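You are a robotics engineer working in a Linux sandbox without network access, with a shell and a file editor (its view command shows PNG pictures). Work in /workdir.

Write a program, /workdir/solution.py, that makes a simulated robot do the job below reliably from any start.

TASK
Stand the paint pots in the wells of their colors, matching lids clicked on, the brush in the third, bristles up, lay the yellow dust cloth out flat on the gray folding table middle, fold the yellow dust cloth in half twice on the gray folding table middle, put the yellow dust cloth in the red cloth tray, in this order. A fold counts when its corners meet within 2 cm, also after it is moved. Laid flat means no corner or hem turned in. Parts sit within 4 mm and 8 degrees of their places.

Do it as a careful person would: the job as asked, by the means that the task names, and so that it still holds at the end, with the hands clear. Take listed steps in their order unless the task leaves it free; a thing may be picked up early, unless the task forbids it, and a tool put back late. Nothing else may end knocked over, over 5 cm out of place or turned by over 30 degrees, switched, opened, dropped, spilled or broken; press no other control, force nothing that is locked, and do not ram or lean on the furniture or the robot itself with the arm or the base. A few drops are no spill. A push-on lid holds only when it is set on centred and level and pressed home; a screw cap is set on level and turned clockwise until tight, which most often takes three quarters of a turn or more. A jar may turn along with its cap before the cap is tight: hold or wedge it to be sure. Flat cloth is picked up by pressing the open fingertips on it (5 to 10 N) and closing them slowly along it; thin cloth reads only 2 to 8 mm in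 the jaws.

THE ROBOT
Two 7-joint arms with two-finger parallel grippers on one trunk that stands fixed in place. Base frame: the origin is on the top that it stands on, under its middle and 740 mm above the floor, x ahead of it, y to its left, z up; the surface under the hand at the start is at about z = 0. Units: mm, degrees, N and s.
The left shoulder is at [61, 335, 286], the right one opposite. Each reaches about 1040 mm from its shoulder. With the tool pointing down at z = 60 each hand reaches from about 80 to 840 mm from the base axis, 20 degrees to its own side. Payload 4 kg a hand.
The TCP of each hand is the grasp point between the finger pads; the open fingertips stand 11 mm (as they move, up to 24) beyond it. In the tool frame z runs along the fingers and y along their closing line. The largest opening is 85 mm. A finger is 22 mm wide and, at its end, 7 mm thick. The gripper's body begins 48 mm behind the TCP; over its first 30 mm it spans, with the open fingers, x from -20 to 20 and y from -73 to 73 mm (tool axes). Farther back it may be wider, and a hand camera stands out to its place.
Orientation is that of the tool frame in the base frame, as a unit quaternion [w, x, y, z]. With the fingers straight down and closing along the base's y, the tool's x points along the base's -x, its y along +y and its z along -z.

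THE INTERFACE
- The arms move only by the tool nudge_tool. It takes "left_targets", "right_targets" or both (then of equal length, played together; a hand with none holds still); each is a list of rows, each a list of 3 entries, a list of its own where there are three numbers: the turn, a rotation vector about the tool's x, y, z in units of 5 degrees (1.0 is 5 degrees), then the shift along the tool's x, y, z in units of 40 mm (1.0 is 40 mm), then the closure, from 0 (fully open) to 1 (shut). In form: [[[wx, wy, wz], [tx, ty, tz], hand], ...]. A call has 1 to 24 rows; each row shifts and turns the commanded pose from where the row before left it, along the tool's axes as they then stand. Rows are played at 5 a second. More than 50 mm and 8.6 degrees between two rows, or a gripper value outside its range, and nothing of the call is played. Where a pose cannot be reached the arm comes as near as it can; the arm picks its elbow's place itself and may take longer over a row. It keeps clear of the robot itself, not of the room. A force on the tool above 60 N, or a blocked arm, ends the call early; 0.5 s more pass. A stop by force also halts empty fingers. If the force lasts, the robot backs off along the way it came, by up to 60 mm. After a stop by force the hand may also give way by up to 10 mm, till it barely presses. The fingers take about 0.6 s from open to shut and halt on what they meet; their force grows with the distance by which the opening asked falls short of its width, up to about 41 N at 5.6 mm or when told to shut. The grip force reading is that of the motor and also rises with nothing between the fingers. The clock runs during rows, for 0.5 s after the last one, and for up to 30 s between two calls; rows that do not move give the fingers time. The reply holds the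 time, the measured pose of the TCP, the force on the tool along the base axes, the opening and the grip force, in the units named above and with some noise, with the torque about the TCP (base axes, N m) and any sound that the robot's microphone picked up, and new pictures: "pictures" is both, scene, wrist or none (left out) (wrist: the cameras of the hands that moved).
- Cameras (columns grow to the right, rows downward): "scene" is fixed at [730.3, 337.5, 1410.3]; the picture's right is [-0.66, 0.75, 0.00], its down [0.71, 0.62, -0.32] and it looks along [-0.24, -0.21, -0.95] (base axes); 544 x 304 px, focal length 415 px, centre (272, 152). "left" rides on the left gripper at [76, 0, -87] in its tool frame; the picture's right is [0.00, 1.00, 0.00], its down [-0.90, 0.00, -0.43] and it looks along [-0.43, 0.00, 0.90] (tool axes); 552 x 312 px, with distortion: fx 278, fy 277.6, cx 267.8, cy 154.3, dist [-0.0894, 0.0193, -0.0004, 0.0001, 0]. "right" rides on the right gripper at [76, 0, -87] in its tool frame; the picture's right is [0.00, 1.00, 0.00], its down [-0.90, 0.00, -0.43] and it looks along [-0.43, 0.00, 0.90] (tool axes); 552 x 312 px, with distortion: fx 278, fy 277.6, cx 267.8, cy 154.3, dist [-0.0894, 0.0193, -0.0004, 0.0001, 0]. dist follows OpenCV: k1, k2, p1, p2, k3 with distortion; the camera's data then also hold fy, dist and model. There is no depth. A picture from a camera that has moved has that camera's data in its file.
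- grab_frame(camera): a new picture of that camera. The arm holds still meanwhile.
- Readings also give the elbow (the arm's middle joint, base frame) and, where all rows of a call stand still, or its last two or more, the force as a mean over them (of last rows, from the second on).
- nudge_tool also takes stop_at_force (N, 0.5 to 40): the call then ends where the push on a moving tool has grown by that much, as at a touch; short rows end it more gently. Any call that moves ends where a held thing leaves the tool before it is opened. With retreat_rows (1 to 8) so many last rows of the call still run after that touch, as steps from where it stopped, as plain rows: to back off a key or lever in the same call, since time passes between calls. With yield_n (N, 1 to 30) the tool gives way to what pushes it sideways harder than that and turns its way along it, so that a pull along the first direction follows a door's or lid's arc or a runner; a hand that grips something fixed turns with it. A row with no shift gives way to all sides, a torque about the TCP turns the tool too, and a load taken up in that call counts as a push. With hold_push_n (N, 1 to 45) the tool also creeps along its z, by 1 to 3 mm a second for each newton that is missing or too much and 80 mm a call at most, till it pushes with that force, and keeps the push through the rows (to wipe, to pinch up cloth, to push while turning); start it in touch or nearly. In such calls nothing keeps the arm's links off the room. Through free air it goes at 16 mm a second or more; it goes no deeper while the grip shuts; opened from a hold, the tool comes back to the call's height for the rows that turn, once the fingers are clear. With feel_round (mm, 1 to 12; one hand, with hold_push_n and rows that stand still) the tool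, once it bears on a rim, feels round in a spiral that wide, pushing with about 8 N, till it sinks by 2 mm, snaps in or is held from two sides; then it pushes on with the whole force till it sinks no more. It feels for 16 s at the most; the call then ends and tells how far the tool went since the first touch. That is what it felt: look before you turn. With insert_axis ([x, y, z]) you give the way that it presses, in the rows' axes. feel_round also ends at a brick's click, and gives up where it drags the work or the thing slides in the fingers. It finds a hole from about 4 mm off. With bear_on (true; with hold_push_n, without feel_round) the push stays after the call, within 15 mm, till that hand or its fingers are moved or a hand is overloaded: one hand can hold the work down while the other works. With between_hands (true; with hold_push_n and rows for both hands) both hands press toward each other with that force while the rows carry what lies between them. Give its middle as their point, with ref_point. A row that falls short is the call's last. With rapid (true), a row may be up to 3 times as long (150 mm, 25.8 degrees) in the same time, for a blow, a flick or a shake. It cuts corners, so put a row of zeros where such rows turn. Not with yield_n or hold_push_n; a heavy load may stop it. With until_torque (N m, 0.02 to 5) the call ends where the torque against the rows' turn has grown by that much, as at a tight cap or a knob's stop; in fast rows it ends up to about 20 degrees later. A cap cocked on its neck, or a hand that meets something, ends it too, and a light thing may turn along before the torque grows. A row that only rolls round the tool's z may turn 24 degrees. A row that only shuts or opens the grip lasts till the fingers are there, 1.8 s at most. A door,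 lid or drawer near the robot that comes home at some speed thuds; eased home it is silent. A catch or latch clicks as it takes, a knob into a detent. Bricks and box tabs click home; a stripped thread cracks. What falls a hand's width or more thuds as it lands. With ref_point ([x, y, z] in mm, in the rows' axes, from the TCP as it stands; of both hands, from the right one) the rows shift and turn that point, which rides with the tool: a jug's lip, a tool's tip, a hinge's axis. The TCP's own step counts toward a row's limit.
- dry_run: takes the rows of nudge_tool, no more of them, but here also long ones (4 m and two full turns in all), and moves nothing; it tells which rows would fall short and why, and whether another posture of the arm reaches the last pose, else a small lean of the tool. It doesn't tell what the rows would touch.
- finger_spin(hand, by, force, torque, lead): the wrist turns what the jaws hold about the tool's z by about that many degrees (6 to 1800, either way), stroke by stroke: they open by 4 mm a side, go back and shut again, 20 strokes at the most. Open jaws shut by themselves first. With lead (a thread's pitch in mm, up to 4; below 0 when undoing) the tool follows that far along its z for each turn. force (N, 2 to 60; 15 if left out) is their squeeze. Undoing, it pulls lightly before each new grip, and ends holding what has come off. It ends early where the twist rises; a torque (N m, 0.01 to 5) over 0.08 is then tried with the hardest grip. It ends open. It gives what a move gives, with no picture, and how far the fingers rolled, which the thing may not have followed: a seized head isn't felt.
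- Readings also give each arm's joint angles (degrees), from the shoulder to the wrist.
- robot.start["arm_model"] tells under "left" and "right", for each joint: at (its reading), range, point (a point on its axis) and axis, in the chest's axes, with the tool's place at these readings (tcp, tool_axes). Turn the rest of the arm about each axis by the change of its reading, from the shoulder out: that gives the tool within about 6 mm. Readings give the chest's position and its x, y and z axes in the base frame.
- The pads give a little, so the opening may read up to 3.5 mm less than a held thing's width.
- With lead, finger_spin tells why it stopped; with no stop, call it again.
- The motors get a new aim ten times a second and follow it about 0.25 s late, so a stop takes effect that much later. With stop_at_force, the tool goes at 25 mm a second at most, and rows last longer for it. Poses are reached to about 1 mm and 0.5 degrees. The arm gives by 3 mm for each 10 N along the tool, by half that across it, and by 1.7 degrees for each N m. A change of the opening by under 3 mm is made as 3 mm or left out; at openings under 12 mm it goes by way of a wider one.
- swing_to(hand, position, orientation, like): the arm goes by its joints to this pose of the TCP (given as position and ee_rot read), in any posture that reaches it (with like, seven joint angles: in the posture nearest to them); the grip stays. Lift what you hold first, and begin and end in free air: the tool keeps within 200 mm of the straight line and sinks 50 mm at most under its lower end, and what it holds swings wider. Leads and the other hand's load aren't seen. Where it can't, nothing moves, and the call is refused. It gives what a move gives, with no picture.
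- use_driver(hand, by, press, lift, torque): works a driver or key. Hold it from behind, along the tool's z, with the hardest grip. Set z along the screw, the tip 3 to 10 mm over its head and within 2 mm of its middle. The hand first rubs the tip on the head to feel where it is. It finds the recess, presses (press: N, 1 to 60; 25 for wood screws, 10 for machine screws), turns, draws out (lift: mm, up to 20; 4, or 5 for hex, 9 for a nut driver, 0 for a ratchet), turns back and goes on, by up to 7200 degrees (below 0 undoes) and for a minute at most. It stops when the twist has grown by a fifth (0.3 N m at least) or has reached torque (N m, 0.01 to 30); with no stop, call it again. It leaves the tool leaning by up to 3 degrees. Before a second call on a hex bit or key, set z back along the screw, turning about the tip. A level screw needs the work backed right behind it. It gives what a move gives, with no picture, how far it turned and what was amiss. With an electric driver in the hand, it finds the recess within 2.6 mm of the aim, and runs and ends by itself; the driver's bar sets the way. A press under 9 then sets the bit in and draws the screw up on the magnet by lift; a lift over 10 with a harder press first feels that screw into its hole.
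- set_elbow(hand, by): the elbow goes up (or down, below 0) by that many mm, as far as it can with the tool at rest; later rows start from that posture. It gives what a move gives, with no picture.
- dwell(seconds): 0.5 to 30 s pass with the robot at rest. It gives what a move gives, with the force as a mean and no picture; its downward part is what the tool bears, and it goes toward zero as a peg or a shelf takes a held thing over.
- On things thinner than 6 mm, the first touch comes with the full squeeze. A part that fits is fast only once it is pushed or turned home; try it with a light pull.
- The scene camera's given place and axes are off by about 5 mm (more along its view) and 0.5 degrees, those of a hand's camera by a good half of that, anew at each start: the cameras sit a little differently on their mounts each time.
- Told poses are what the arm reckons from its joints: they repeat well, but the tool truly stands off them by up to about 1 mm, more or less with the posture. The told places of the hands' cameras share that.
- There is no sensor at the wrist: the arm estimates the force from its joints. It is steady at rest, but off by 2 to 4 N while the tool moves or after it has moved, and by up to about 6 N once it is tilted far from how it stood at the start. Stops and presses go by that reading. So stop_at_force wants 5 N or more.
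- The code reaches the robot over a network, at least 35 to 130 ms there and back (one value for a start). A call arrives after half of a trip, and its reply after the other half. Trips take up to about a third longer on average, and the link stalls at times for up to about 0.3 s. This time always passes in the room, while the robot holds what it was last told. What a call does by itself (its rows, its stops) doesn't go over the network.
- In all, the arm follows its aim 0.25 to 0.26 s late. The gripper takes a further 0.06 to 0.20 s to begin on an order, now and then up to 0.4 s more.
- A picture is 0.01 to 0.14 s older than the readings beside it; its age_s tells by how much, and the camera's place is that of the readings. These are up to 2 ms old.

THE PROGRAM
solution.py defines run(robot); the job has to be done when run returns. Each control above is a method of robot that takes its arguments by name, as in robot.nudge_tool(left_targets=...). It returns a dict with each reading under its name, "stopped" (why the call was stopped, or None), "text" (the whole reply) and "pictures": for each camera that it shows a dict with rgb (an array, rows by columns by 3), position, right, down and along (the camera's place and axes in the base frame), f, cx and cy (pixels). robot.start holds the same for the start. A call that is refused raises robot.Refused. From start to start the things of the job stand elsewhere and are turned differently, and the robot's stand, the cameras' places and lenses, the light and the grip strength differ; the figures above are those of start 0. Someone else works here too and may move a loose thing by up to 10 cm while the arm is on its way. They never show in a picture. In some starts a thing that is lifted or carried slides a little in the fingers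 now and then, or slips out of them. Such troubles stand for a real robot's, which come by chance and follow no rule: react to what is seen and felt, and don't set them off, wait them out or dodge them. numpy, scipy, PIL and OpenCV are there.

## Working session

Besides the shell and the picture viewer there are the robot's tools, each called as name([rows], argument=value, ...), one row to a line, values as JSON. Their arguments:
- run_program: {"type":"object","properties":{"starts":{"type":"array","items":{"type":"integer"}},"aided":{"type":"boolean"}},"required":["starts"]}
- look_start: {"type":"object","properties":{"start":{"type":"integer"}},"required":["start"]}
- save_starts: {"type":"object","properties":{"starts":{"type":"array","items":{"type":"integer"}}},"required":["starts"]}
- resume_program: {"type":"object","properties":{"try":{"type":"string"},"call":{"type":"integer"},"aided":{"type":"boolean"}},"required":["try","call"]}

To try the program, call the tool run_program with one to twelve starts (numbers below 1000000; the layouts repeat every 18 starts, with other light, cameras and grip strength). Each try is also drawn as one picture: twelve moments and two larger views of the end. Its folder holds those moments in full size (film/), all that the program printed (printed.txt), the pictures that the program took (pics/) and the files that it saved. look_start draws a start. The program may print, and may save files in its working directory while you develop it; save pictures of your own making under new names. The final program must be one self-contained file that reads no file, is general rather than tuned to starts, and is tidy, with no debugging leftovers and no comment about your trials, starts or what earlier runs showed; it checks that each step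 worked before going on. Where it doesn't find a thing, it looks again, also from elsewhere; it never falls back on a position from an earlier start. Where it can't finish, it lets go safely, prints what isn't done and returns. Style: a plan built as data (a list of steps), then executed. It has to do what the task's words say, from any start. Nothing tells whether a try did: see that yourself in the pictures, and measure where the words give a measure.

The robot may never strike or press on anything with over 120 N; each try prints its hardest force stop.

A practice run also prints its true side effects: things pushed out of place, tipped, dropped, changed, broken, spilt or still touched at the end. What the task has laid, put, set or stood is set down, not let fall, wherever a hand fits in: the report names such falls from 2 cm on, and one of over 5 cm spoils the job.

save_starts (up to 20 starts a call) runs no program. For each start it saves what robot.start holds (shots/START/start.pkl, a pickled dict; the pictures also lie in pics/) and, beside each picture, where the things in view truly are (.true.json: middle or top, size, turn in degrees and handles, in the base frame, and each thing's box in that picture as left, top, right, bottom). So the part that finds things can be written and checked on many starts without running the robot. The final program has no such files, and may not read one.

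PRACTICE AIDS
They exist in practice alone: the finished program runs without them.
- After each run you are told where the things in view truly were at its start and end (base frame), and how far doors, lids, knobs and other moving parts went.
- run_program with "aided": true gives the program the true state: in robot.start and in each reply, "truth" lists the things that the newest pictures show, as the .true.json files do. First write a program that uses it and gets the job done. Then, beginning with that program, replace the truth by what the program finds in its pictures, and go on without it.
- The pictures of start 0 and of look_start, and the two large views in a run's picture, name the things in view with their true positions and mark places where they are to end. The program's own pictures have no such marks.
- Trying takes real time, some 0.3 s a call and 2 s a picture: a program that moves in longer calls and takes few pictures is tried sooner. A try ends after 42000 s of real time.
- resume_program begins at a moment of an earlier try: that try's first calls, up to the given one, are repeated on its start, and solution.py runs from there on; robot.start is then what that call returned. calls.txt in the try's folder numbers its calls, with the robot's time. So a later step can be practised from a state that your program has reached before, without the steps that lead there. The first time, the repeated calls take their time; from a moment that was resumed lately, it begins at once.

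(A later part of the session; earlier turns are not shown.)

View /workdir/v/a.png

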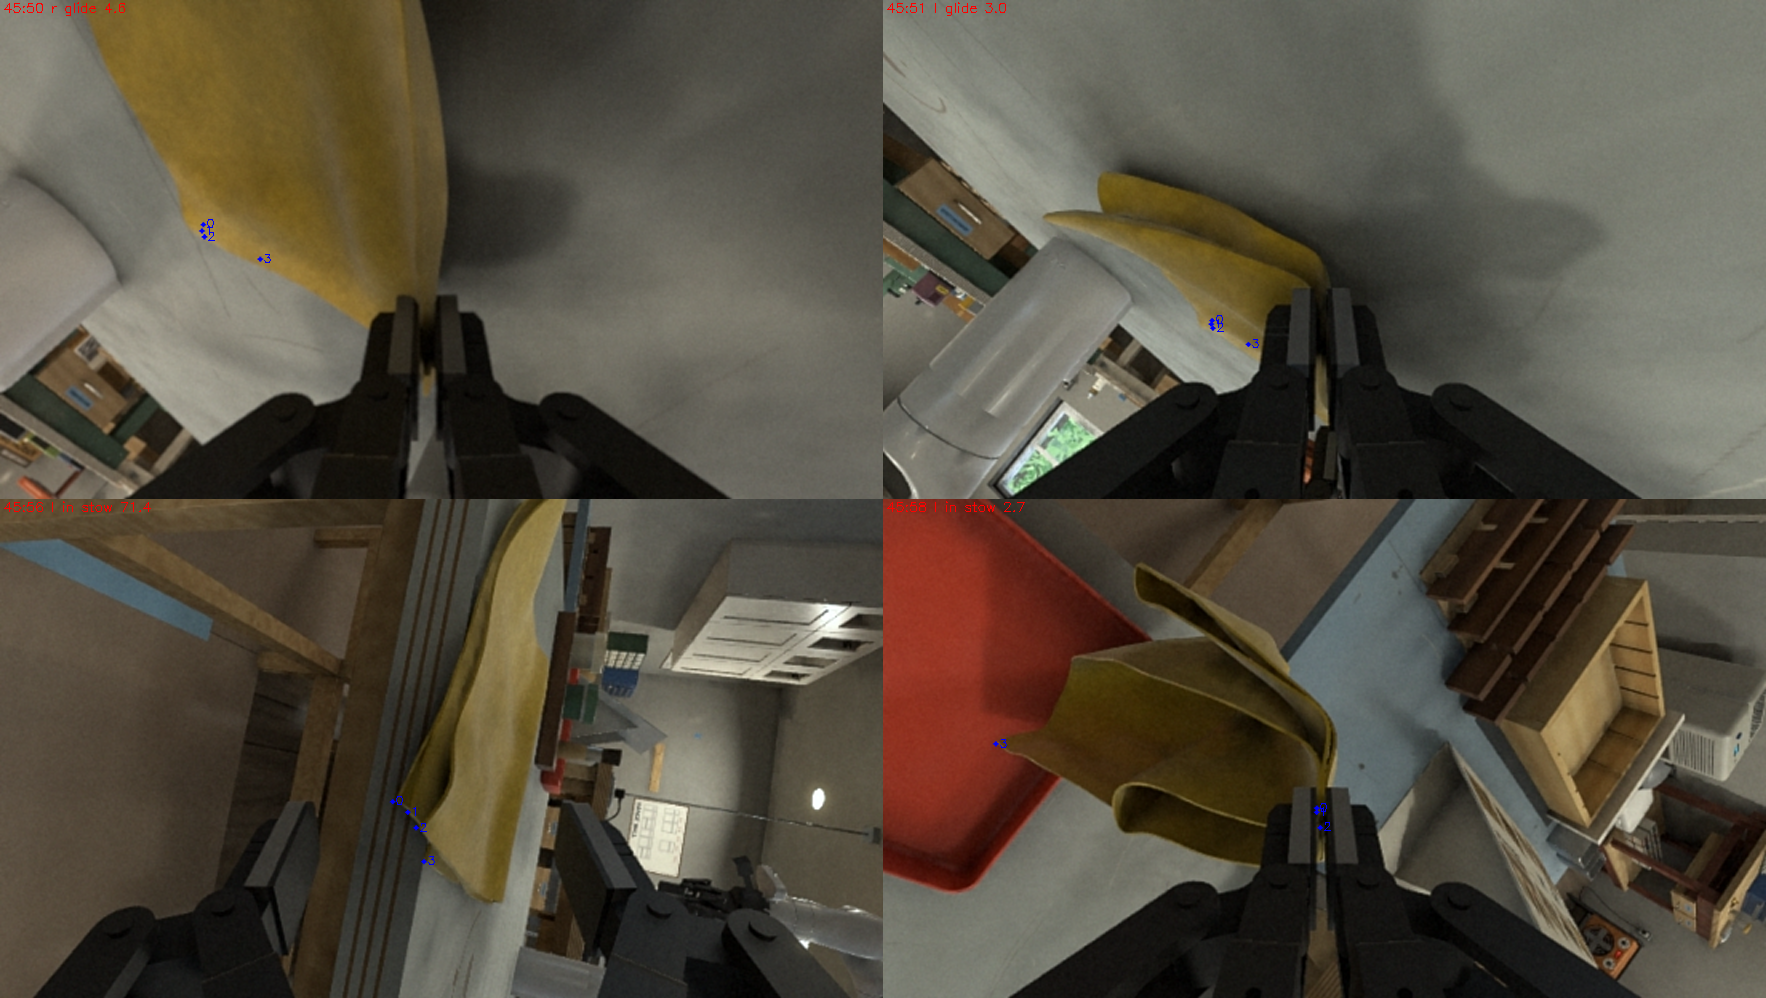

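```bash
cd /workdir && cat src/x4.py | sed -n 1,85p; for s in $(ls -d runs/011_start* | grep -v '\.'); do echo == $s; grep -E "VARIANT|CLOTH|held|HELD" $s/log.txt | tail -9 | cut -c1-170; done | head -130
```

```text
def tray_blocks(t):
    P = rectangle(t['centre'][:2], t['yaw'], 220, 190)
    return [block(P[i], P[i - 1], 3, 30) for i in range(4)]

def fold_hold(Q, i, opening, inset, height=2, upright=12, **kw):
    """crease through the middles of sides i and i+2 of the quad"""
    Q = np.roll(Q, -i, 0); a, b = (Q[0] + Q[1]) / 2, (Q[2] + Q[3]) / 2; u = unit(b - a)
    length = (apart(Q[0], Q[1]) + apart(Q[2], Q[3])) / 2
    return Hold([Grip(a + u * inset, bearing(u) + 90, opening, height=height, upright=upright), Grip(b - u * inset, bearing(u) + 90, opening, height=height, upright=upright)],
                apart(a, b) - 2 * inset - 2, length / 2 - opening / 2, inset, **kw)
def longside(Q): return int(apart(Q[1], Q[2]) > apart(Q[0], Q[1]))
def corner_hold(C, i, j, side, other, opening, **kw):
    c = C.mean(0); grips = [Grip(C[k] + unit(unit(C[k-1] - C[k]) + unit(C[(k+1) % 4] - C[k])) * opening / 2, bearing(unit(C[k-1] - C[k]) + unit(C[(k+1) % 4] - C[k])), opening, 20) for k in (i, j)]
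    lead = opening / 2 * 0.707
    return Hold(grips, side - 2 * lead - 2, other - lead - opening / 4, lead, bearing(c - (C[i] + C[j]) / 2), **kw)
def crease_hold(Q, n, d, roll, off=0, **kw):
    """Q[0], Q[1]: the ends of the crease"""
    u = unit(Q[1] - Q[0]); e = across(u); m = (Q[0] + Q[1]) / 2; e *= np.sign((Q.mean(0) - m) @ e); op = d + 10
    grips = [Grip(m + u * s + e * (d - op / 2), bearing(e), op, 0, 5, roll=roll, upright=6) for s in ((off,) if n == 1 else (-60, 60))]
    return Hold(grips, 0 if n == 1 else 119, 135 - d, d, bearing(e), width=165, **kw)

def run(robot):
    b = Body(robot); L, R = b.hands
    T = {t['name']: t for t in robot.start['truth']}
    C = np.array(T['yellow dust cloth']['own_corners'])[:, :2]
    mid = np.array(T['pot holder']['centre'][:2]) - (400, 34); tray = T['red cloth tray']
    b.blocks = lambda: tray_blocks(tray) + [block(mid + (350, 34), mid + (450, 34), 50, 100)]
    H = ClothHandler(b, mid)
    V = [12, 28, 48, 46, 84, 64, 120, 138, 156, 174, 192, 210].index(START)
    n, d, roll, off = [(1, 22, 25, 0), (1, 32, 25, 0), (1, 22, 40, 0), (1, 32, 40, 0), (1, 27, 25, 0), (1, 42, 25, 0), (1, 27, 40, 0), (1, 42, 40, 0), (1, 27, 32, 22), (1, 36, 32, 22), (1, 17, 32, 0), (2, 27, 32, 0)][V]
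    op2 = (56, 50, 62)[V % 3]
    log('VARIANT', n, d, roll, off, op2)
    def see(hand, tag):
        for cam in (hand.side, 'scene', b.other(hand).side):
            c = truth(b, cam, tag).get('yellow dust cloth')
            if c: return np.array(c['own_corners'])[:, :2], np.array(c['corners'])[:, :2]
    def look(tag, at, hand=L):
        yaw = 15 if hand is L else 30
        b.travel({hand: view_pose(at + heading(yaw) * -50, 380, yaw), b.other(hand): b.rest_pose(b.other(hand))})
        return see(hand, tag)
    def do(holds, tag, watch=False, opening=44, **kw):
        plans = [(p, h) for h in holds for p in [H.plan(h, **kw)] if p]
        if not plans: log('NO PLAN', tag); return None
        (cost, taken, flights, shape), hold = min(plans, key=lambda p: p[0][0])
        log('PLAN', tag, round(cost, 1), 'cpu', 0, shape.round().tolist(), 'out', H.outside(shape).round(2), {h.side: w[-1].round().tolist() for h, (g, w) in taken.items()})
        H.pinch(taken, flights, lambda s: [truth(b, h.side, tag + s) for h in taken if watch]); log('GRIP', tag, [h.opening for h in taken])
        H.fly(flights)
        if watch: truth(b, list(taken)[0].side, tag + 'h')
        H.let_go(list(taken), opening)
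        return shape
    def result(tag, C, shape):
        f = unit(shape[0] - shape[3]); D = C - C.mean(0)
        log('RES', tag, 'spread', round(max(apart(p, q) for p in C for q in C)), 'along', (D @ f).round(), 'side', (D @ across(f)).round())
    def crease_first(Q, shape):
        m = (shape[0] + shape[1]) / 2
        return np.roll(Q, -int(np.argmin([apart((Q[i] + Q[(i + 1) % 4]) / 2, m) for i in range(4)])), 0)
    f3 = lambda Q, **kw: crease_hold(Q, n, d, roll, **kw)
    f2 = lambda Q: fold_hold(Q, longside(Q), op2, 14, 4, 5, release=(18, -35), bias=3.5, after=lambda Q: H.ease(f3(Q).grips))
    f1 = lambda Q: fold_hold(Q, longside(Q), 40, 12, release=(18, -35), bias=1.5, after=lambda Q: H.ease(f2(Q).grips))
    b.travel({L: b.rest_pose(L), R: b.rest_pose(R)})
    shape = do([corner_hold(C, 3, 2, 270, 330, 40, release=(18, 0), after=lambda Q: H.ease(f1(Q).grips))], 'drape1')
    C, Q = look('flat1', shape.mean(0))
    u = unit(C[3] + C[2] - C[0] - C[1]); F = np.array([C[0], C[1], C[1] + u * 329, C[0] + u * 329])
    if min(apart(C[0], C[3]), apart(C[1], C[2])) < 300: F = np.array([C[3] - u * 325, C[2] - u * 325, C[2] + u * 4, C[3] + u * 4])
    shape = do([f1(F)], 'fold1')
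    if shape is None: return
    C, Q = look('fold1', shape.mean(0)); log('RES fold1', (C[3] - C[0]).round(), (C[2] - C[1]).round())
    K = [(C[0] + C[3]) / 2, (C[1] + C[2]) / 2]; w = unit(across(K[1] - K[0])); w *= np.sign((Q.mean(0) - K[0]) @ w)
    depth = min(166, ((Q - K[0]) @ w).max())
    S = np.array([K[0], K[0] + w * depth, K[1] + w * depth, K[1]])
    shape = do([f2(S)], 'fold2', True)
    if shape is None: return
    C, Q = look('fold2', shape.mean(0)); result('fold2', C, shape)
    Q = crease_first(Q, shape); shape = do([f3(Q, off=off * np.sign((C.mean(0) - Q.mean(0)) @ (Q[1] - Q[0])), release=(18, -35), after=lambda Q: H.ease(f3(Q).grips))], 'carry', True, 34)
    if shape is None: return
    C, Q = look('carry', shape.mean(0)); result('carry', C, shape)
    n = 1; Q = crease_first(Q, shape); off *= np.sign((C.mean(0) - Q.mean(0)) @ (Q[1] - Q[0])); hold = f3(Q, off=off, release=(20, -30)); off *= np.sign(across(unit(Q[0] - Q[3])) @ (Q[1] - Q[0])); tc = np.array(tray['centre'][:2]); rows, shapes = [], []
    for k in range(4):
        course = tray['yaw'] + 90 * k; centre = tc + heading(course) * (8, -2)[k % 2]
        rows.append((k % 2 * 0.5, *(centre + heading(course) * (67.5 - d) + heading(course + 90) * off), course)); shapes.append(rectangle(centre, course, 135, 165))
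    D = hold.drop
    profile = np.array([(0, D + 50), (16, D + 2), (D / 2 + 30, D / 2 + 4), (D - 4, 34), (D + 18, 4)])
    shape = do([hold], 'tray', True, 30, landings=(np.array(rows), np.array(shapes)), profile=profile)
    if shape is None: return
    C, Q = look('tray', tc, R); result('tray', C, shape)
== runs/011_start12
CLOTH carryb [[248, 185, 1], [252, 183, 8], [235, 181, 7], [239, 178, 1]] open 0.26 top 28.0
CLOTH carryc [[248, 186, 1], [253, 181, 8], [235, 181, 7], [240, 178, 1]] open 0.25 top 39.0
CLOTH carryh [[176, 128, 5], [181, 161, 6], [263, 138, 1], [263, 139, 3]] open 0.2 top 54.0
CLOTH carry [[176, 127, 4], [195, 196, 1], [263, 138, 1], [263, 139, 3]] open 0.22 top 46.0
CLOTH traya [[177, 127, 4], [201, 196, 1], [263, 137, 1], [263, 139, 3]] open 0.22 top 36.0
CLOTH trayb [[172, 142, 5], [209, 204, 1], [254, 144, 1], [255, 145, 3]] open 0.2 top 41.0
CLOTH trayc [[170, 145, 5], [208, 207, 1], [253, 145, 1], [253, 147, 3]] open 0.2 top 51.0
CLOTH trayh [[475, -47, 5], [512, 1, 22], [461, -99, 37], [487, -110, 1]] open 0.25 top 64.0
CLOTH tray [[475, -47, 5], [511, 1, 21], [461, -99, 39], [487, -110, 1]] open 0.26 top 63.0
== runs/011_start120
CLOTH carryb [[248, 189, 1], [267, 195, 6], [236, 184, 8], [238, 181, 1]] open 0.26 top 32.0
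CLOTH carryc [[251, 189, 1], [272, 194, 6], [239, 184, 9], [241, 181, 1]] open 0.25 top 53.0
CLOTH carryh [[351, 173, 29], [320, 175, 59], [321, 158, 18], [334, 151, 20]] open 0.09 top 177.0
CLOTH carry [[351, 167, 3], [292, 171, 1], [323, 158, 3], [329, 153, 1]] open 0.24 top 35.0
CLOTH traya [[350, 168, 3], [287, 172, 1], [322, 159, 3], [329, 154, 1]] open 0.24 top 28.0
CLOTH trayb [[348, 168, 1], [278, 162, 1], [321, 159, 3], [327, 153, 1]] open 0.23 top 31.0
CLOTH trayc [[348, 168, 2], [284, 153, 2], [319, 158, 5], [327, 154, 1]] open 0.22 top 51.0
CLOTH trayh [[594, 55, 59], [498, -6, 5], [538, 2, 15], [585, 48, 51]] open 0.26 top 59.0
CLOTH tray [[590, 54, 56], [496, -1, 5], [538, 2, 10], [582, 47, 48]] open 0.26 top 56.0
== runs/011_start138
CLOTH carryb [[231, 184, 1], [232, 178, 11], [233, 122, 1], [250, 107, 1]] open 0.27 top 32.0
CLOTH carryc [[231, 184, 1], [231, 177, 10], [232, 122, 1], [249, 107, 1]] open 0.27 top 44.0
CLOTH carryh [[344, 157, 4], [276, 144, 21], [252, 134, 1], [291, 101, 2]] open 0.15 top 150.0
CLOTH carry [[357, 150, 1], [276, 143, 7], [252, 135, 1], [291, 101, 1]] open 0.18 top 86.0
CLOTH traya [[362, 152, 1], [278, 143, 7], [252, 135, 1], [291, 101, 1]] open 0.18 top 58.0
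CLOTH trayb [[355, 159, 5], [276, 145, 9], [250, 139, 1], [286, 102, 1]] open 0.16 top 56.0
CLOTH trayc [[350, 146, 1], [280, 145, 5], [253, 138, 1], [292, 102, 1]] open 0.16 top 64.0
CLOTH trayh [[614, 11, 5], [593, -28, 6], [581, -39, 5], [640, -55, 26]] open 0.16 top 68.0
CLOTH tray [[608, 18, 5], [591, -28, 6], [577, -38, 5], [647, -57, 27]] open 0.19 top 58.0
== runs/011_start156
CLOTH carryb [[241, 183, 2], [257, 181, 3], [224, 61, 21], [291, 86, 4]] open 0.26 top 34.0
CLOTH carryc [[241, 183, 2], [259, 182, 3], [225, 61, 22], [291, 86, 4]] open 0.26 top 48.0
CLOTH carryh [[321, 171, 20], [284, 163, 47], [263, 70, 1], [333, 86, 11]] open 0.11 top 173.0
CLOTH carry [[338, 162, 1], [269, 157, 1], [266, 68, 5], [338, 88, 1]] open 0.23 top 48.0
CLOTH traya [[338, 162, 1], [258, 159, 1], [274, 60, 1], [338, 88, 1]] open 0.23 top 58.0
CLOTH trayb [[343, 166, 4], [269, 155, 1], [291, 71, 1], [355, 93, 1]] open 0.22 top 57.0
CLOTH trayc [[343, 166, 5], [279, 149, 1], [284, 71, 8], [354, 93, 1]] open 0.23 top 47.0
CLOTH trayh [[520, 103, 5], [573, -12, 31], [574, -7, 44], [566, 70, 23]] open 0.21 top 74.0
CLOTH tray [[520, 103, 5], [575, -14, 32], [577, -7, 44], [566, 70, 23]] open 0.23 top 71.0
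== runs/011_start174
CLOTH carryb [[223, 168, 1], [230, 172, 7], [211, 157, 8], [215, 154, 1]] open 0.25 top 29.0
CLOTH carryc [[227, 170, 1], [238, 176, 7], [218, 160, 8], [220, 157, 1]] open 0.24 top 52.0
CLOTH carryh [[166, 137, 1], [176, 144, 7], [156, 129, 8], [158, 122, 1]] open 0.24 top 42.0
CLOTH carry [[165, 137, 1], [175, 145, 7], [155, 129, 8], [157, 123, 1]] open 0.26 top 26.0
CLOTH traya [[165, 137, 1], [175, 145, 7], [155, 129, 8], [157, 123, 1]] open 0.26 top 26.0
CLOTH trayb [[154, 133, 1], [174, 139, 6], [145, 125, 7], [147, 118, 1]] open 0.24 top 34.0
CLOTH trayc [[160, 137, 1], [181, 141, 6], [151, 129, 8], [153, 122, 1]] open 0.24 top 51.0
CLOTH trayh [[519, 2, 5], [517, -6, 12], [491, -16, 13], [494, -18, 5]] open 0.23 top 52.0
CLOTH tray [[518, 1, 5], [513, -6, 12], [489, -18, 14], [492, -19, 5]] open 0.24 top 47.0
== runs/011_start192
CLOTH carryb [[265, 199, 1], [248, 185, 6], [246, 190, 4], [262, 193, 2]] open 0.26 top 30.0
CLOTH carryc [[264, 198, 1], [248, 184, 6], [246, 189, 4], [262, 192, 2]] open 0.25 top 43.0
CLOTH carryh [[306, 176, 38], [281, 155, 36], [291, 147, 31], [308, 162, 32]] open 0.09 top 179.0
CLOTH carry [[327, 192, 1], [288, 165, 1], [301, 165, 1], [319, 171, 1]] open 0.21 top 43.0
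CLOTH traya [[324, 190, 1], [287, 163, 1], [300, 163, 1], [317, 169, 1]] open 0.21 top 39.0
CLOTH trayb [[323, 190, 1], [294, 161, 2], [300, 161, 1], [317, 168, 1]] open 0.2 top 40.0
CLOTH trayc [[323, 190, 1], [294, 154, 2], [301, 160, 1], [317, 168, 1]] open 0.21 top 37.0
CLOTH trayh [[544, 80, 30], [567, -54, 15], [576, -67, 28], [536, 54, 48]] open 0.22 top 61.0
CLOTH tray [[545, 80, 25], [569, -55, 17], [579, -68, 28], [536, 56, 46]] open 0.24 top 60.0
== runs/011_start210
CLOTH carryc [[236, 180, 2], [258, 181, 3], [200, 106, 12], [258, 86, 2]] open 0.28 top 43.0
CLOTH carryc [[236, 180, 2], [258, 181, 3], [200, 106, 12], [258, 86, 2]] open 0.28 top 43.0
CLOTH carryh [[259, 168, 3], [237, 172, 9], [213, 109, 3], [285, 88, 2]] open 0.25 top 47.0
CLOTH carry [[259, 168, 3], [235, 172, 8], [213, 110, 3], [285, 88, 2]] open 0.27 top 46.0
CLOTH traya [[259, 168, 3], [235, 171, 6], [213, 109, 3], [285, 88, 2]] open 0.27 top 45.0
CLOTH trayb [[259, 169, 3], [235, 169, 4], [214, 111, 3], [285, 88, 2]] open 0.26 top 42.0
CLOTH trayc [[259, 169, 3], [235, 169, 1], [214, 112, 4], [285, 88, 1]] open 0.26 top 40.0
CLOTH trayh [[534, 0, 11], [516, 4, 11], [428, -99, 10], [482, -93, 4]] open 0.31 top 49.0
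CLOTH tray [[534, 0, 11], [516, 3, 11], [428, -99, 10], [482, -93, 4]] open 0.32 top 47.0
== runs/011_start28
CLOTH carryb [[175, 135, 1], [190, 132, 1], [262, 87, 1], [296, 209, 12]] open 0.3 top 46.0
CLOTH carryc [[176, 134, 1], [191, 131, 1], [262, 86, 2], [296, 209, 12]] open 0.3 top 44.0
CLOTH carryh [[165, 166, 2], [172, 161, 1], [242, 67, 1], [309, 179, 11]] open 0.22 top 53.0
CLOTH carry [[162, 165, 3], [169, 160, 1], [245, 63, 1], [307, 179, 7]] open 0.24 top 50.0
CLOTH traya [[155, 158, 3], [164, 156, 1], [245, 62, 1], [308, 179, 7]] open 0.24 top 40.0
CLOTH trayb [[140, 142, 3], [149, 144, 1], [233, 81, 1], [289, 199, 7]] open 0.21 top 41.0
CLOTH trayc [[137, 124, 3], [145, 130, 1], [233, 77, 1], [288, 200, 2]] open 0.22 top 50.0
CLOTH trayh [[557, -229, 11], [567, -205, 5], [441, -175, 32], [445, -20, 4]] open 0.34 top 53.0
CLOTH tray [[550, -230, 14], [561, -207, 5], [441, -175, 32], [445, -20, 3]] open 0.36 top 52.0
== runs/011_start46
CLOTH carryb [[146, 125, 2], [150, 119, 1], [225, 151, 1], [196, 190, 10]] open 0.27 top 33.0
CLOTH carryc [[146, 123, 2], [150, 117, 1], [225, 151, 1], [195, 190, 10]] open 0.26 top 46.0
CLOTH carryh [[215, 44, 9], [214, 16, 9], [242, 146, 1], [208, 136, 12]] open 0.15 top 149.0
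CLOTH carry [[214, 62, 1], [221, 11, 2], [244, 146, 1], [211, 135, 14]] open 0.2 top 88.0
CLOTH traya [[213, 65, 1], [221, 14, 1], [249, 143, 1], [214, 134, 15]] open 0.2 top 58.0
CLOTH trayb [[215, 81, 1], [220, 43, 1], [257, 148, 1], [220, 144, 13]] open 0.18 top 58.0
CLOTH trayc [[220, 76, 1], [229, 56, 1], [261, 150, 1], [226, 142, 12]] open 0.17 top 77.0
CLOTH trayh [[573, -83, 5], [547, -107, 5], [648, -145, 5], [619, -114, 5]] open 0.2 top 68.0
CLOTH tray [[571, -82, 5], [547, -106, 5], [649, -147, 5], [619, -114, 5]] open 0.21 top 67.0
== runs/011_start48
CLOTH carryb [[250, 179, 3], [256, 178, 4], [200, 95, 9], [291, 93, 3]] open 0.27 top 36.0
CLOTH carryc [[250, 179, 1], [254, 177, 3], [199, 95, 9], [291, 92, 2]] open 0.27 top 39.0
CLOTH carryh [[317, 170, 30], [312, 166, 33], [256, 114, 8], [349, 67, 11]] open 0.14 top 173.0
CLOTH carry [[345, 188, 1], [311, 165, 1], [256, 114, 9], [352, 67, 3]] open 0.19 top 113.0
CLOTH traya [[343, 182, 1], [317, 165, 1], [255, 114, 6], [350, 65, 1]] open 0.19 top 61.0
CLOTH trayb [[323, 177, 1], [311, 158, 1], [241, 103, 8], [341, 62, 1]] open 0.19 top 60.0
CLOTH trayc [[319, 177, 1], [312, 158, 1], [242, 103, 8], [343, 61, 3]] open 0.2 top 61.0
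CLOTH trayh [[557, -71, 5], [471, -11, 15], [413, -91, 5], [494, -108, 11]] open 0.31 top 49.0
CLOTH tray [[557, -72, 5], [471, -11, 15], [412, -91, 6], [494, -108, 11]] open 0.31 top 51.0
== runs/011_start64
CLOTH carryb [[190, 158, 16], [158, 127, 1], [153, 152, 1], [188, 156, 16]] open 0.26 top 32.0
CLOTH carryc [[189, 151, 12], [159, 124, 1], [153, 147, 1], [186, 152, 11]] open 0.26 top 54.0
CLOTH carryh [[175, 153, 13], [173, 135, 1], [145, 164, 1], [179, 161, 11]] open 0.26 top 43.0
CLOTH carry [[174, 154, 12], [173, 135, 1], [145, 165, 1], [177, 162, 11]] open 0.29 top 33.0
CLOTH traya [[174, 154, 12], [173, 135, 1], [145, 165, 1], [177, 162, 11]] open 0.29 top 27.0
CLOTH trayb [[177, 155, 11], [169, 142, 1], [142, 170, 1], [176, 167, 14]] open 0.27 top 28.0
CLOTH trayc [[175, 150, 11], [170, 141, 1], [142, 169, 1], [175, 165, 14]] open 0.26 top 48.0
CLOTH trayh [[545, -221, 16], [525, -231, 5], [504, -231, 5], [524, -213, 18]] open 0.26 top 56.0
CLOTH tray [[545, -221, 15], [525, -231, 5], [504, -232, 5], [524, -213, 17]] open 0.3 top 29.0
== runs/011_start84
CLOTH carryb [[250, 184, 1], [240, 171, 1], [222, 91, 4], [271, 125, 1]] open 0.25 top 38.0
CLOTH carryc [[250, 184, 1], [239, 172, 2], [221, 91, 5], [270, 125, 1]] open 0.25 top 39.0
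CLOTH carryh [[336, 172, 32], [306, 155, 24], [253, 130, 7], [327, 101, 1]] open 0.15 top 169.0
CLOTH carry [[375, 185, 1], [323, 152, 5], [253, 130, 7], [327, 101, 1]] open 0.19 top 115.0
CLOTH traya [[374, 185, 1], [320, 148, 12], [256, 128, 12], [328, 101, 1]] open 0.19 top 58.0
CLOTH trayb [[363, 190, 1], [316, 148, 10], [255, 126, 2], [332, 104, 1]] open 0.18 top 62.0
CLOTH trayc [[351, 198, 1], [308, 149, 21], [255, 130, 6], [331, 105, 1]] open 0.18 top 73.0
CLOTH trayh [[593, 49, 5], [528, -8, 22], [595, -49, 5], [646, -32, 18]] open 0.2 top 72.0
CLOTH tray [[593, 49, 5], [529, -7, 21], [595, -49, 5], [647, -28, 15]] open 0.22 top 79.0
```

```bash
cd /workdir && for r in 007 010 011; do for s in $(ls -d runs/${r}_start* | grep -v '\.'); do echo "${s#runs/} $(grep -E '^(GRIP fold2|RES fold2|RES fold1)' $s/log.txt | cut -c5-100 | tr -s ' ' | tr '\n' '|')"; done; done | grep '|' | cut -c1-200
```

```text
007_start10  fold2 [4.3, 5.6]|
007_start102  fold2 [6.7, 2.3]|
007_start12  fold2 [2.4, 4.9]|
007_start28  fold2 [4.8, 6.7]|
007_start29  fold2 [2.4, 4.1]|
007_start64  fold2 [2.0, 0.0]|
007_start66  fold2 [3.2, 3.5]|
010_start102 fold1 [ 5. -5.] [ 1. -4.]| fold2 [3.5, 2.3]|fold2 [[-5.0, 3.0], [3.0, 1.0], [4.0, -3.0], [-1.0, -2.0]]|
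010_start12 fold1 [-5. 1.] [-5. 1.]| fold2 [2.7, 2.4]|fold2 [[-7.0, 9.0], [12.0, -10.0], [5.0, -10.0], [-9.0, 12.0]]|
010_start120 fold1 [-5. 0.] [-5. 2.]| fold2 [2.4, 2.4]|fold2 [[4.0, 5.0], [2.0, -5.0], [-6.0, -3.0], [0.0, 4.0]]|
010_start138 fold1 [ 6. -4.] [ 2. -4.]| fold2 [4.0, 2.8]|fold2 [[-8.0, 10.0], [4.0, -8.0], [6.0, -8.0], [-2.0, 6.0]]|
010_start156 fold1 [-4. -4.] [-3. -2.]| fold2 [4.9, 5.6]|fold2 [[10.0, 6.0], [-3.0, -4.0], [-6.0, 1.0], [-1.0, -2.0]]|
010_start174 fold1 [ 5. -3.] [ 1. -4.]| fold2 [5.3, 3.7]|fold2 [[-4.0, -1.0], [3.0, -9.0], [0.0, 2.0], [1.0, 8.0]]|
010_start192 fold1 [-4. -5.] [-4. -2.]| fold2 [4.8, 2.4]|fold2 [[1.0, 62.0], [-1.0, 59.0], [-55.0, -62.0], [54.0, -58.0]]|
010_start210 fold1 [ 5. -4.] [ 1. -4.]| fold2 [5.5, 4.0]|fold2 [[-6.0, -2.0], [2.0, -10.0], [-1.0, 2.0], [4.0, 10.0]]|
010_start30 fold1 [ 3. -4.] [ 1. -6.]| fold2 [4.1, 3.2]|fold2 [[-5.0, 7.0], [1.0, -4.0], [7.0, -7.0], [-2.0, 4.0]]|
010_start48 fold1 [-5. 1.] [-5. 2.]| fold2 [2.8, 2.4]|fold2 [[6.0, 9.0], [8.0, -17.0], [-4.0, -11.0], [-10.0, 19.0]]|
010_start66 fold1 [ 6. -4.] [ 1. -4.]| fold2 [3.2, 2.9]|fold2 [[-9.0, 12.0], [4.0, -6.0], [9.0, -12.0], [-4.0, 8.0]]|
010_start84 fold1 [-7. 1.] [-7. 1.]| fold2 [1.5, 2.4]|fold2 [[-7.0, 2.0], [9.0, -11.0], [4.0, -13.0], [-5.0, 21.0]]|
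011_start12 fold1 [-4. -4.] [-4. -1.]| fold2 [4.9, 4.9]|fold2 spread 18 along [ 4. 8. -9. -3.] side [ 3. 3. -2. -5.]|
011_start120 fold1 [-4. -4.] [-4. -2.]| fold2 [4.4, 4.8]|fold2 spread 19 along [ 5. 8. -9. -4.] side [ 2. 6. -3. -6.]|
011_start138 fold1 [-7. -1.] [-7. -1.]| fold2 [4.0, 2.4]|fold2 spread 80 along [ 1. -7. -6. 11.] side [ 38. 30. -26. -42.]|
011_start156 fold1 [-4. -5.] [-4. -1.]| fold2 [3.5, 12.2]|fold2 spread 123 along [-10. 0. -30. 38.] side [ 56. 50. -64. -42.]|
011_start174 fold1 [-4. -5.] [-5. -3.]| fold2 [3.7, 8.7]|fold2 spread 21 along [ 6. 9. -10. -5.] side [ 5. 6. -3. -7.]|
011_start192 fold1 [-3. -5.] [-4. -1.]| fold2 [5.2, 3.2]|fold2 spread 25 along [ 12. -10. -10. 8.] side [ 7. -7. -2. 1.]|
011_start210 fold1 [-4. -4.] [-4. -1.]| fold2 [3.6, 13.2]|fold2 spread 97 along [ 1. 9. -33. 22.] side [ 43. 42. -32. -52.]|
011_start28 fold1 [ 3. -4.] [-1. -5.]| fold2 [2.5, 2.8]|fold2 spread 144 along [ -5. 0. 59. -54.] side [-56. -42. 19. 79.]|
011_start46 fold1 [ 3. -4.] [-1. -3.]| fold2 [2.9, 2.4]|fold2 spread 86 along [ 1. 11. 19. -30.] side [-38. -39. 41. 36.]|
011_start48 fold1 [-5. -4.] [-4. -1.]| fold2 [8.8, 13.2]|fold2 spread 100 along [ 4. 0. -48. 42.] side [ 45. 35. -40. -41.]|
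011_start64 fold1 [-11. -9.] [ -4. -11.]| fold2 [6.0, 4.8]|fold2 spread 44 along [-9. 22. -5. -8.] side [ 16. -15. -15. 14.]|
011_start84 fold1 [-9. 0.] [-9. -2.]| fold2 [3.6, 2.4]|fold2 spread 95 along [ 6. -8. -24. 26.] side [ 41. 24. -49. -17.]|
```

```bash
cd /workdir
sed -n 1,45p src/x9.py; grep -h -A2 'play_out<_outed<glide' runs/017_start{18,20,25,31}/log.txt | grep -E '^     [lr] ' | awk '$4<60{print $1,$2,$3,$4,$5,$6,$7}' | head -24
```

```text
LIST = [12, 28, 48, 46, 84, 64, 120, 138, 156, 174, 192, 210]
def jaw_rows(path, widths, anchors=None, share=0.7):
    starts = path.ends(); w0 = starts[0][6]; prev = w0
    for w in widths:
        rows = []
        for i, p in enumerate(starts):
            q = moved(p, (0, 0) if anchors is None else anchors[i] * (w0 - w) / 2, opening=w)
            q[:3] -= axes_of(p)[:, 2] * (share * (tip_reach(prev) - tip_reach(w0)) + 0.02 * len(path.rows[path.hands[0]]) * np.sign(w0 - w) * 0)
            rows.append(q)
        path.to(*rows); prev = w
    return path
def steps(a, b, size=4.0):
    n = max(1, int(abs(b - a) / size)); return list(np.linspace(a, b, n + 1)[1:])
def shut(b, hands, force, to=0.0, size=4.0):
    w0 = hands[0].aim[6]
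    b.play(jaw_rows(Path(*hands), steps(w0, max(to, 10), size) + ([0.0] if to == 0 else [])), hold_push_n=force)
def unpinch(b, hands, width, force, anchors=None):
    path = jaw_rows(Path(*hands), [12.0] + steps(12, width, 6), anchors, 1.0)
    b.play(path, **(dict(hold_push_n=force) if force else {}))
def T_cloth(b, cams, tag):
    c = None
    for cam in cams:
        b.robot.tag = tag; r = b.robot.grab_frame(camera=cam); c = SHOTS[-1]['truth'].get('yellow dust cloth') or c
    if not c:
        b.robot.tag = tag; b.robot.grab_frame(camera='scene'); c = SHOTS[-1]['truth'].get('yellow dust cloth')
    return np.array(c['own_corners']), c
def dd(C, *pairs): return ' '.join(f'{i}{j}:{np.linalg.norm(C[i] - C[j]):.0f}' for i, j in pairs)
def ideal(C):
    """the flat rectangle, from corners 0 and 1 (never pinched) and the others"""
    u = unit(C[3, :2] + C[2, :2] - C[0, :2] - C[1, :2]); v = unit(C[1, :2] - C[0, :2]); n = across(v) * np.sign(across(v) @ u)
    return np.array([C[0, :2], C[1, :2], C[1, :2] + n * 331, C[0, :2] + n * 331])
def experiment(robot):
    V = LIST.index(START) if START in LIST else 0
    b = Body(robot); sc = Scene(b); sc.survey(); W = ClothWork(sc); H = W.handler; sc.heap = []; W.near = sc.middle + (40, -30)
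    w, centre = ((36, 22), (40, 26), (44, 31), (30, 21))[V % 4]; press = (4, 9, 0)[V // 4]
    log('RES variant', V, 'corner', w, centre, 'press', press)
    def see(h, tag):
        robot.tag = tag; s = W.see(h); c = SHOTS[-1]['truth']['yellow dust cloth']; return np.array(c['own_corners']), c, s
    def hold2(Q, op):
        Q = np.roll(Q, -int(apart(Q[1], Q[2]) > apart(Q[0], Q[1])), 0); a, e = Q[:2].mean(0), Q[2:].mean(0); line = unit(e - a)
        return Hold([Grip(xy, bearing(line) + 90, op, height=3.0, upright=6) for xy in (a + line * 14, e - line * 14)], apart(a, e) - 30, 137 - op / 2, op / 2 - 8, 165, lean=-40)
    def hold1(Q):
        h = W.fold_hold(Q); h.straight = 0; h.bias = (-2.0, (-2.0, 0.0, 2.0)[V % 3]); h.after = lambda half: H.ease(hold2(half, 85).grips) + 12 * math.sin(math.radians(2 * bearing(half[0] - half[3]))) ** 2
        for g in h.grips: g.opening = (40, 54)[V % 2]
        h.drop = 165 - h.grips[0].opening / 2; h.lead = h.grips[0].opening / 2 - 8
r 247.8 -57.4 42.9 45.2 -0.3 0.1
l 390.8 82.7 40.6 45.0 0.1 0.0
r 237.4 -65.5 42.9 45.5 -0.3 -0.1
l 395.4 90.1 40.9 45.2 -0.5 -0.1
r 175.3 -59.4 42.3 210.1 -1.1 -1.0
l 395.3 64.7 42.5 29.7 0.0 0.0
l 242.9 290.9 41.1 30.1 -16.2 4.2
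r 26.8 172.5 41.1 30.1 0.1 -0.2
r 159.6 -59.9 42.3 30.2 -1.7 -2.2
l 374.4 63.9 40.1 29.9 -0.3 0.3
l 289.8 253.6 42.1 15.3 -6.0 3.1
r 68.5 191.3 41.1 -75.0 -0.1 -0.2
r 156.7 -59.1 41.6 30.2 -2.2 -1.5
l 375.6 65.8 41.4 30.0 -0.3 0.3
l 243.2 290.6 39.9 29.9 -16.9 4.2
r 25.7 171.7 40.8 30.3 -0.2 -0.2
l 255.8 356.6 39.9 75.5 -20.8 -1.0
r 148.9 -28.9 41.8 74.9 -12.5 4.3
r 294.9 266.5 41.7 15.1 0.1 0.4
l 61.5 193.6 39.5 15.3 -0.0 24.6
r 222.8 -49.7 41.7 44.7 -0.4 -0.2
l 397.6 126.0 41.0 45.0 -0.6 0.1
l 266.6 311.4 41.7 29.8 -12.2 1.7
r 48.2 186.2 41.2 29.9 0.2 0.1
```

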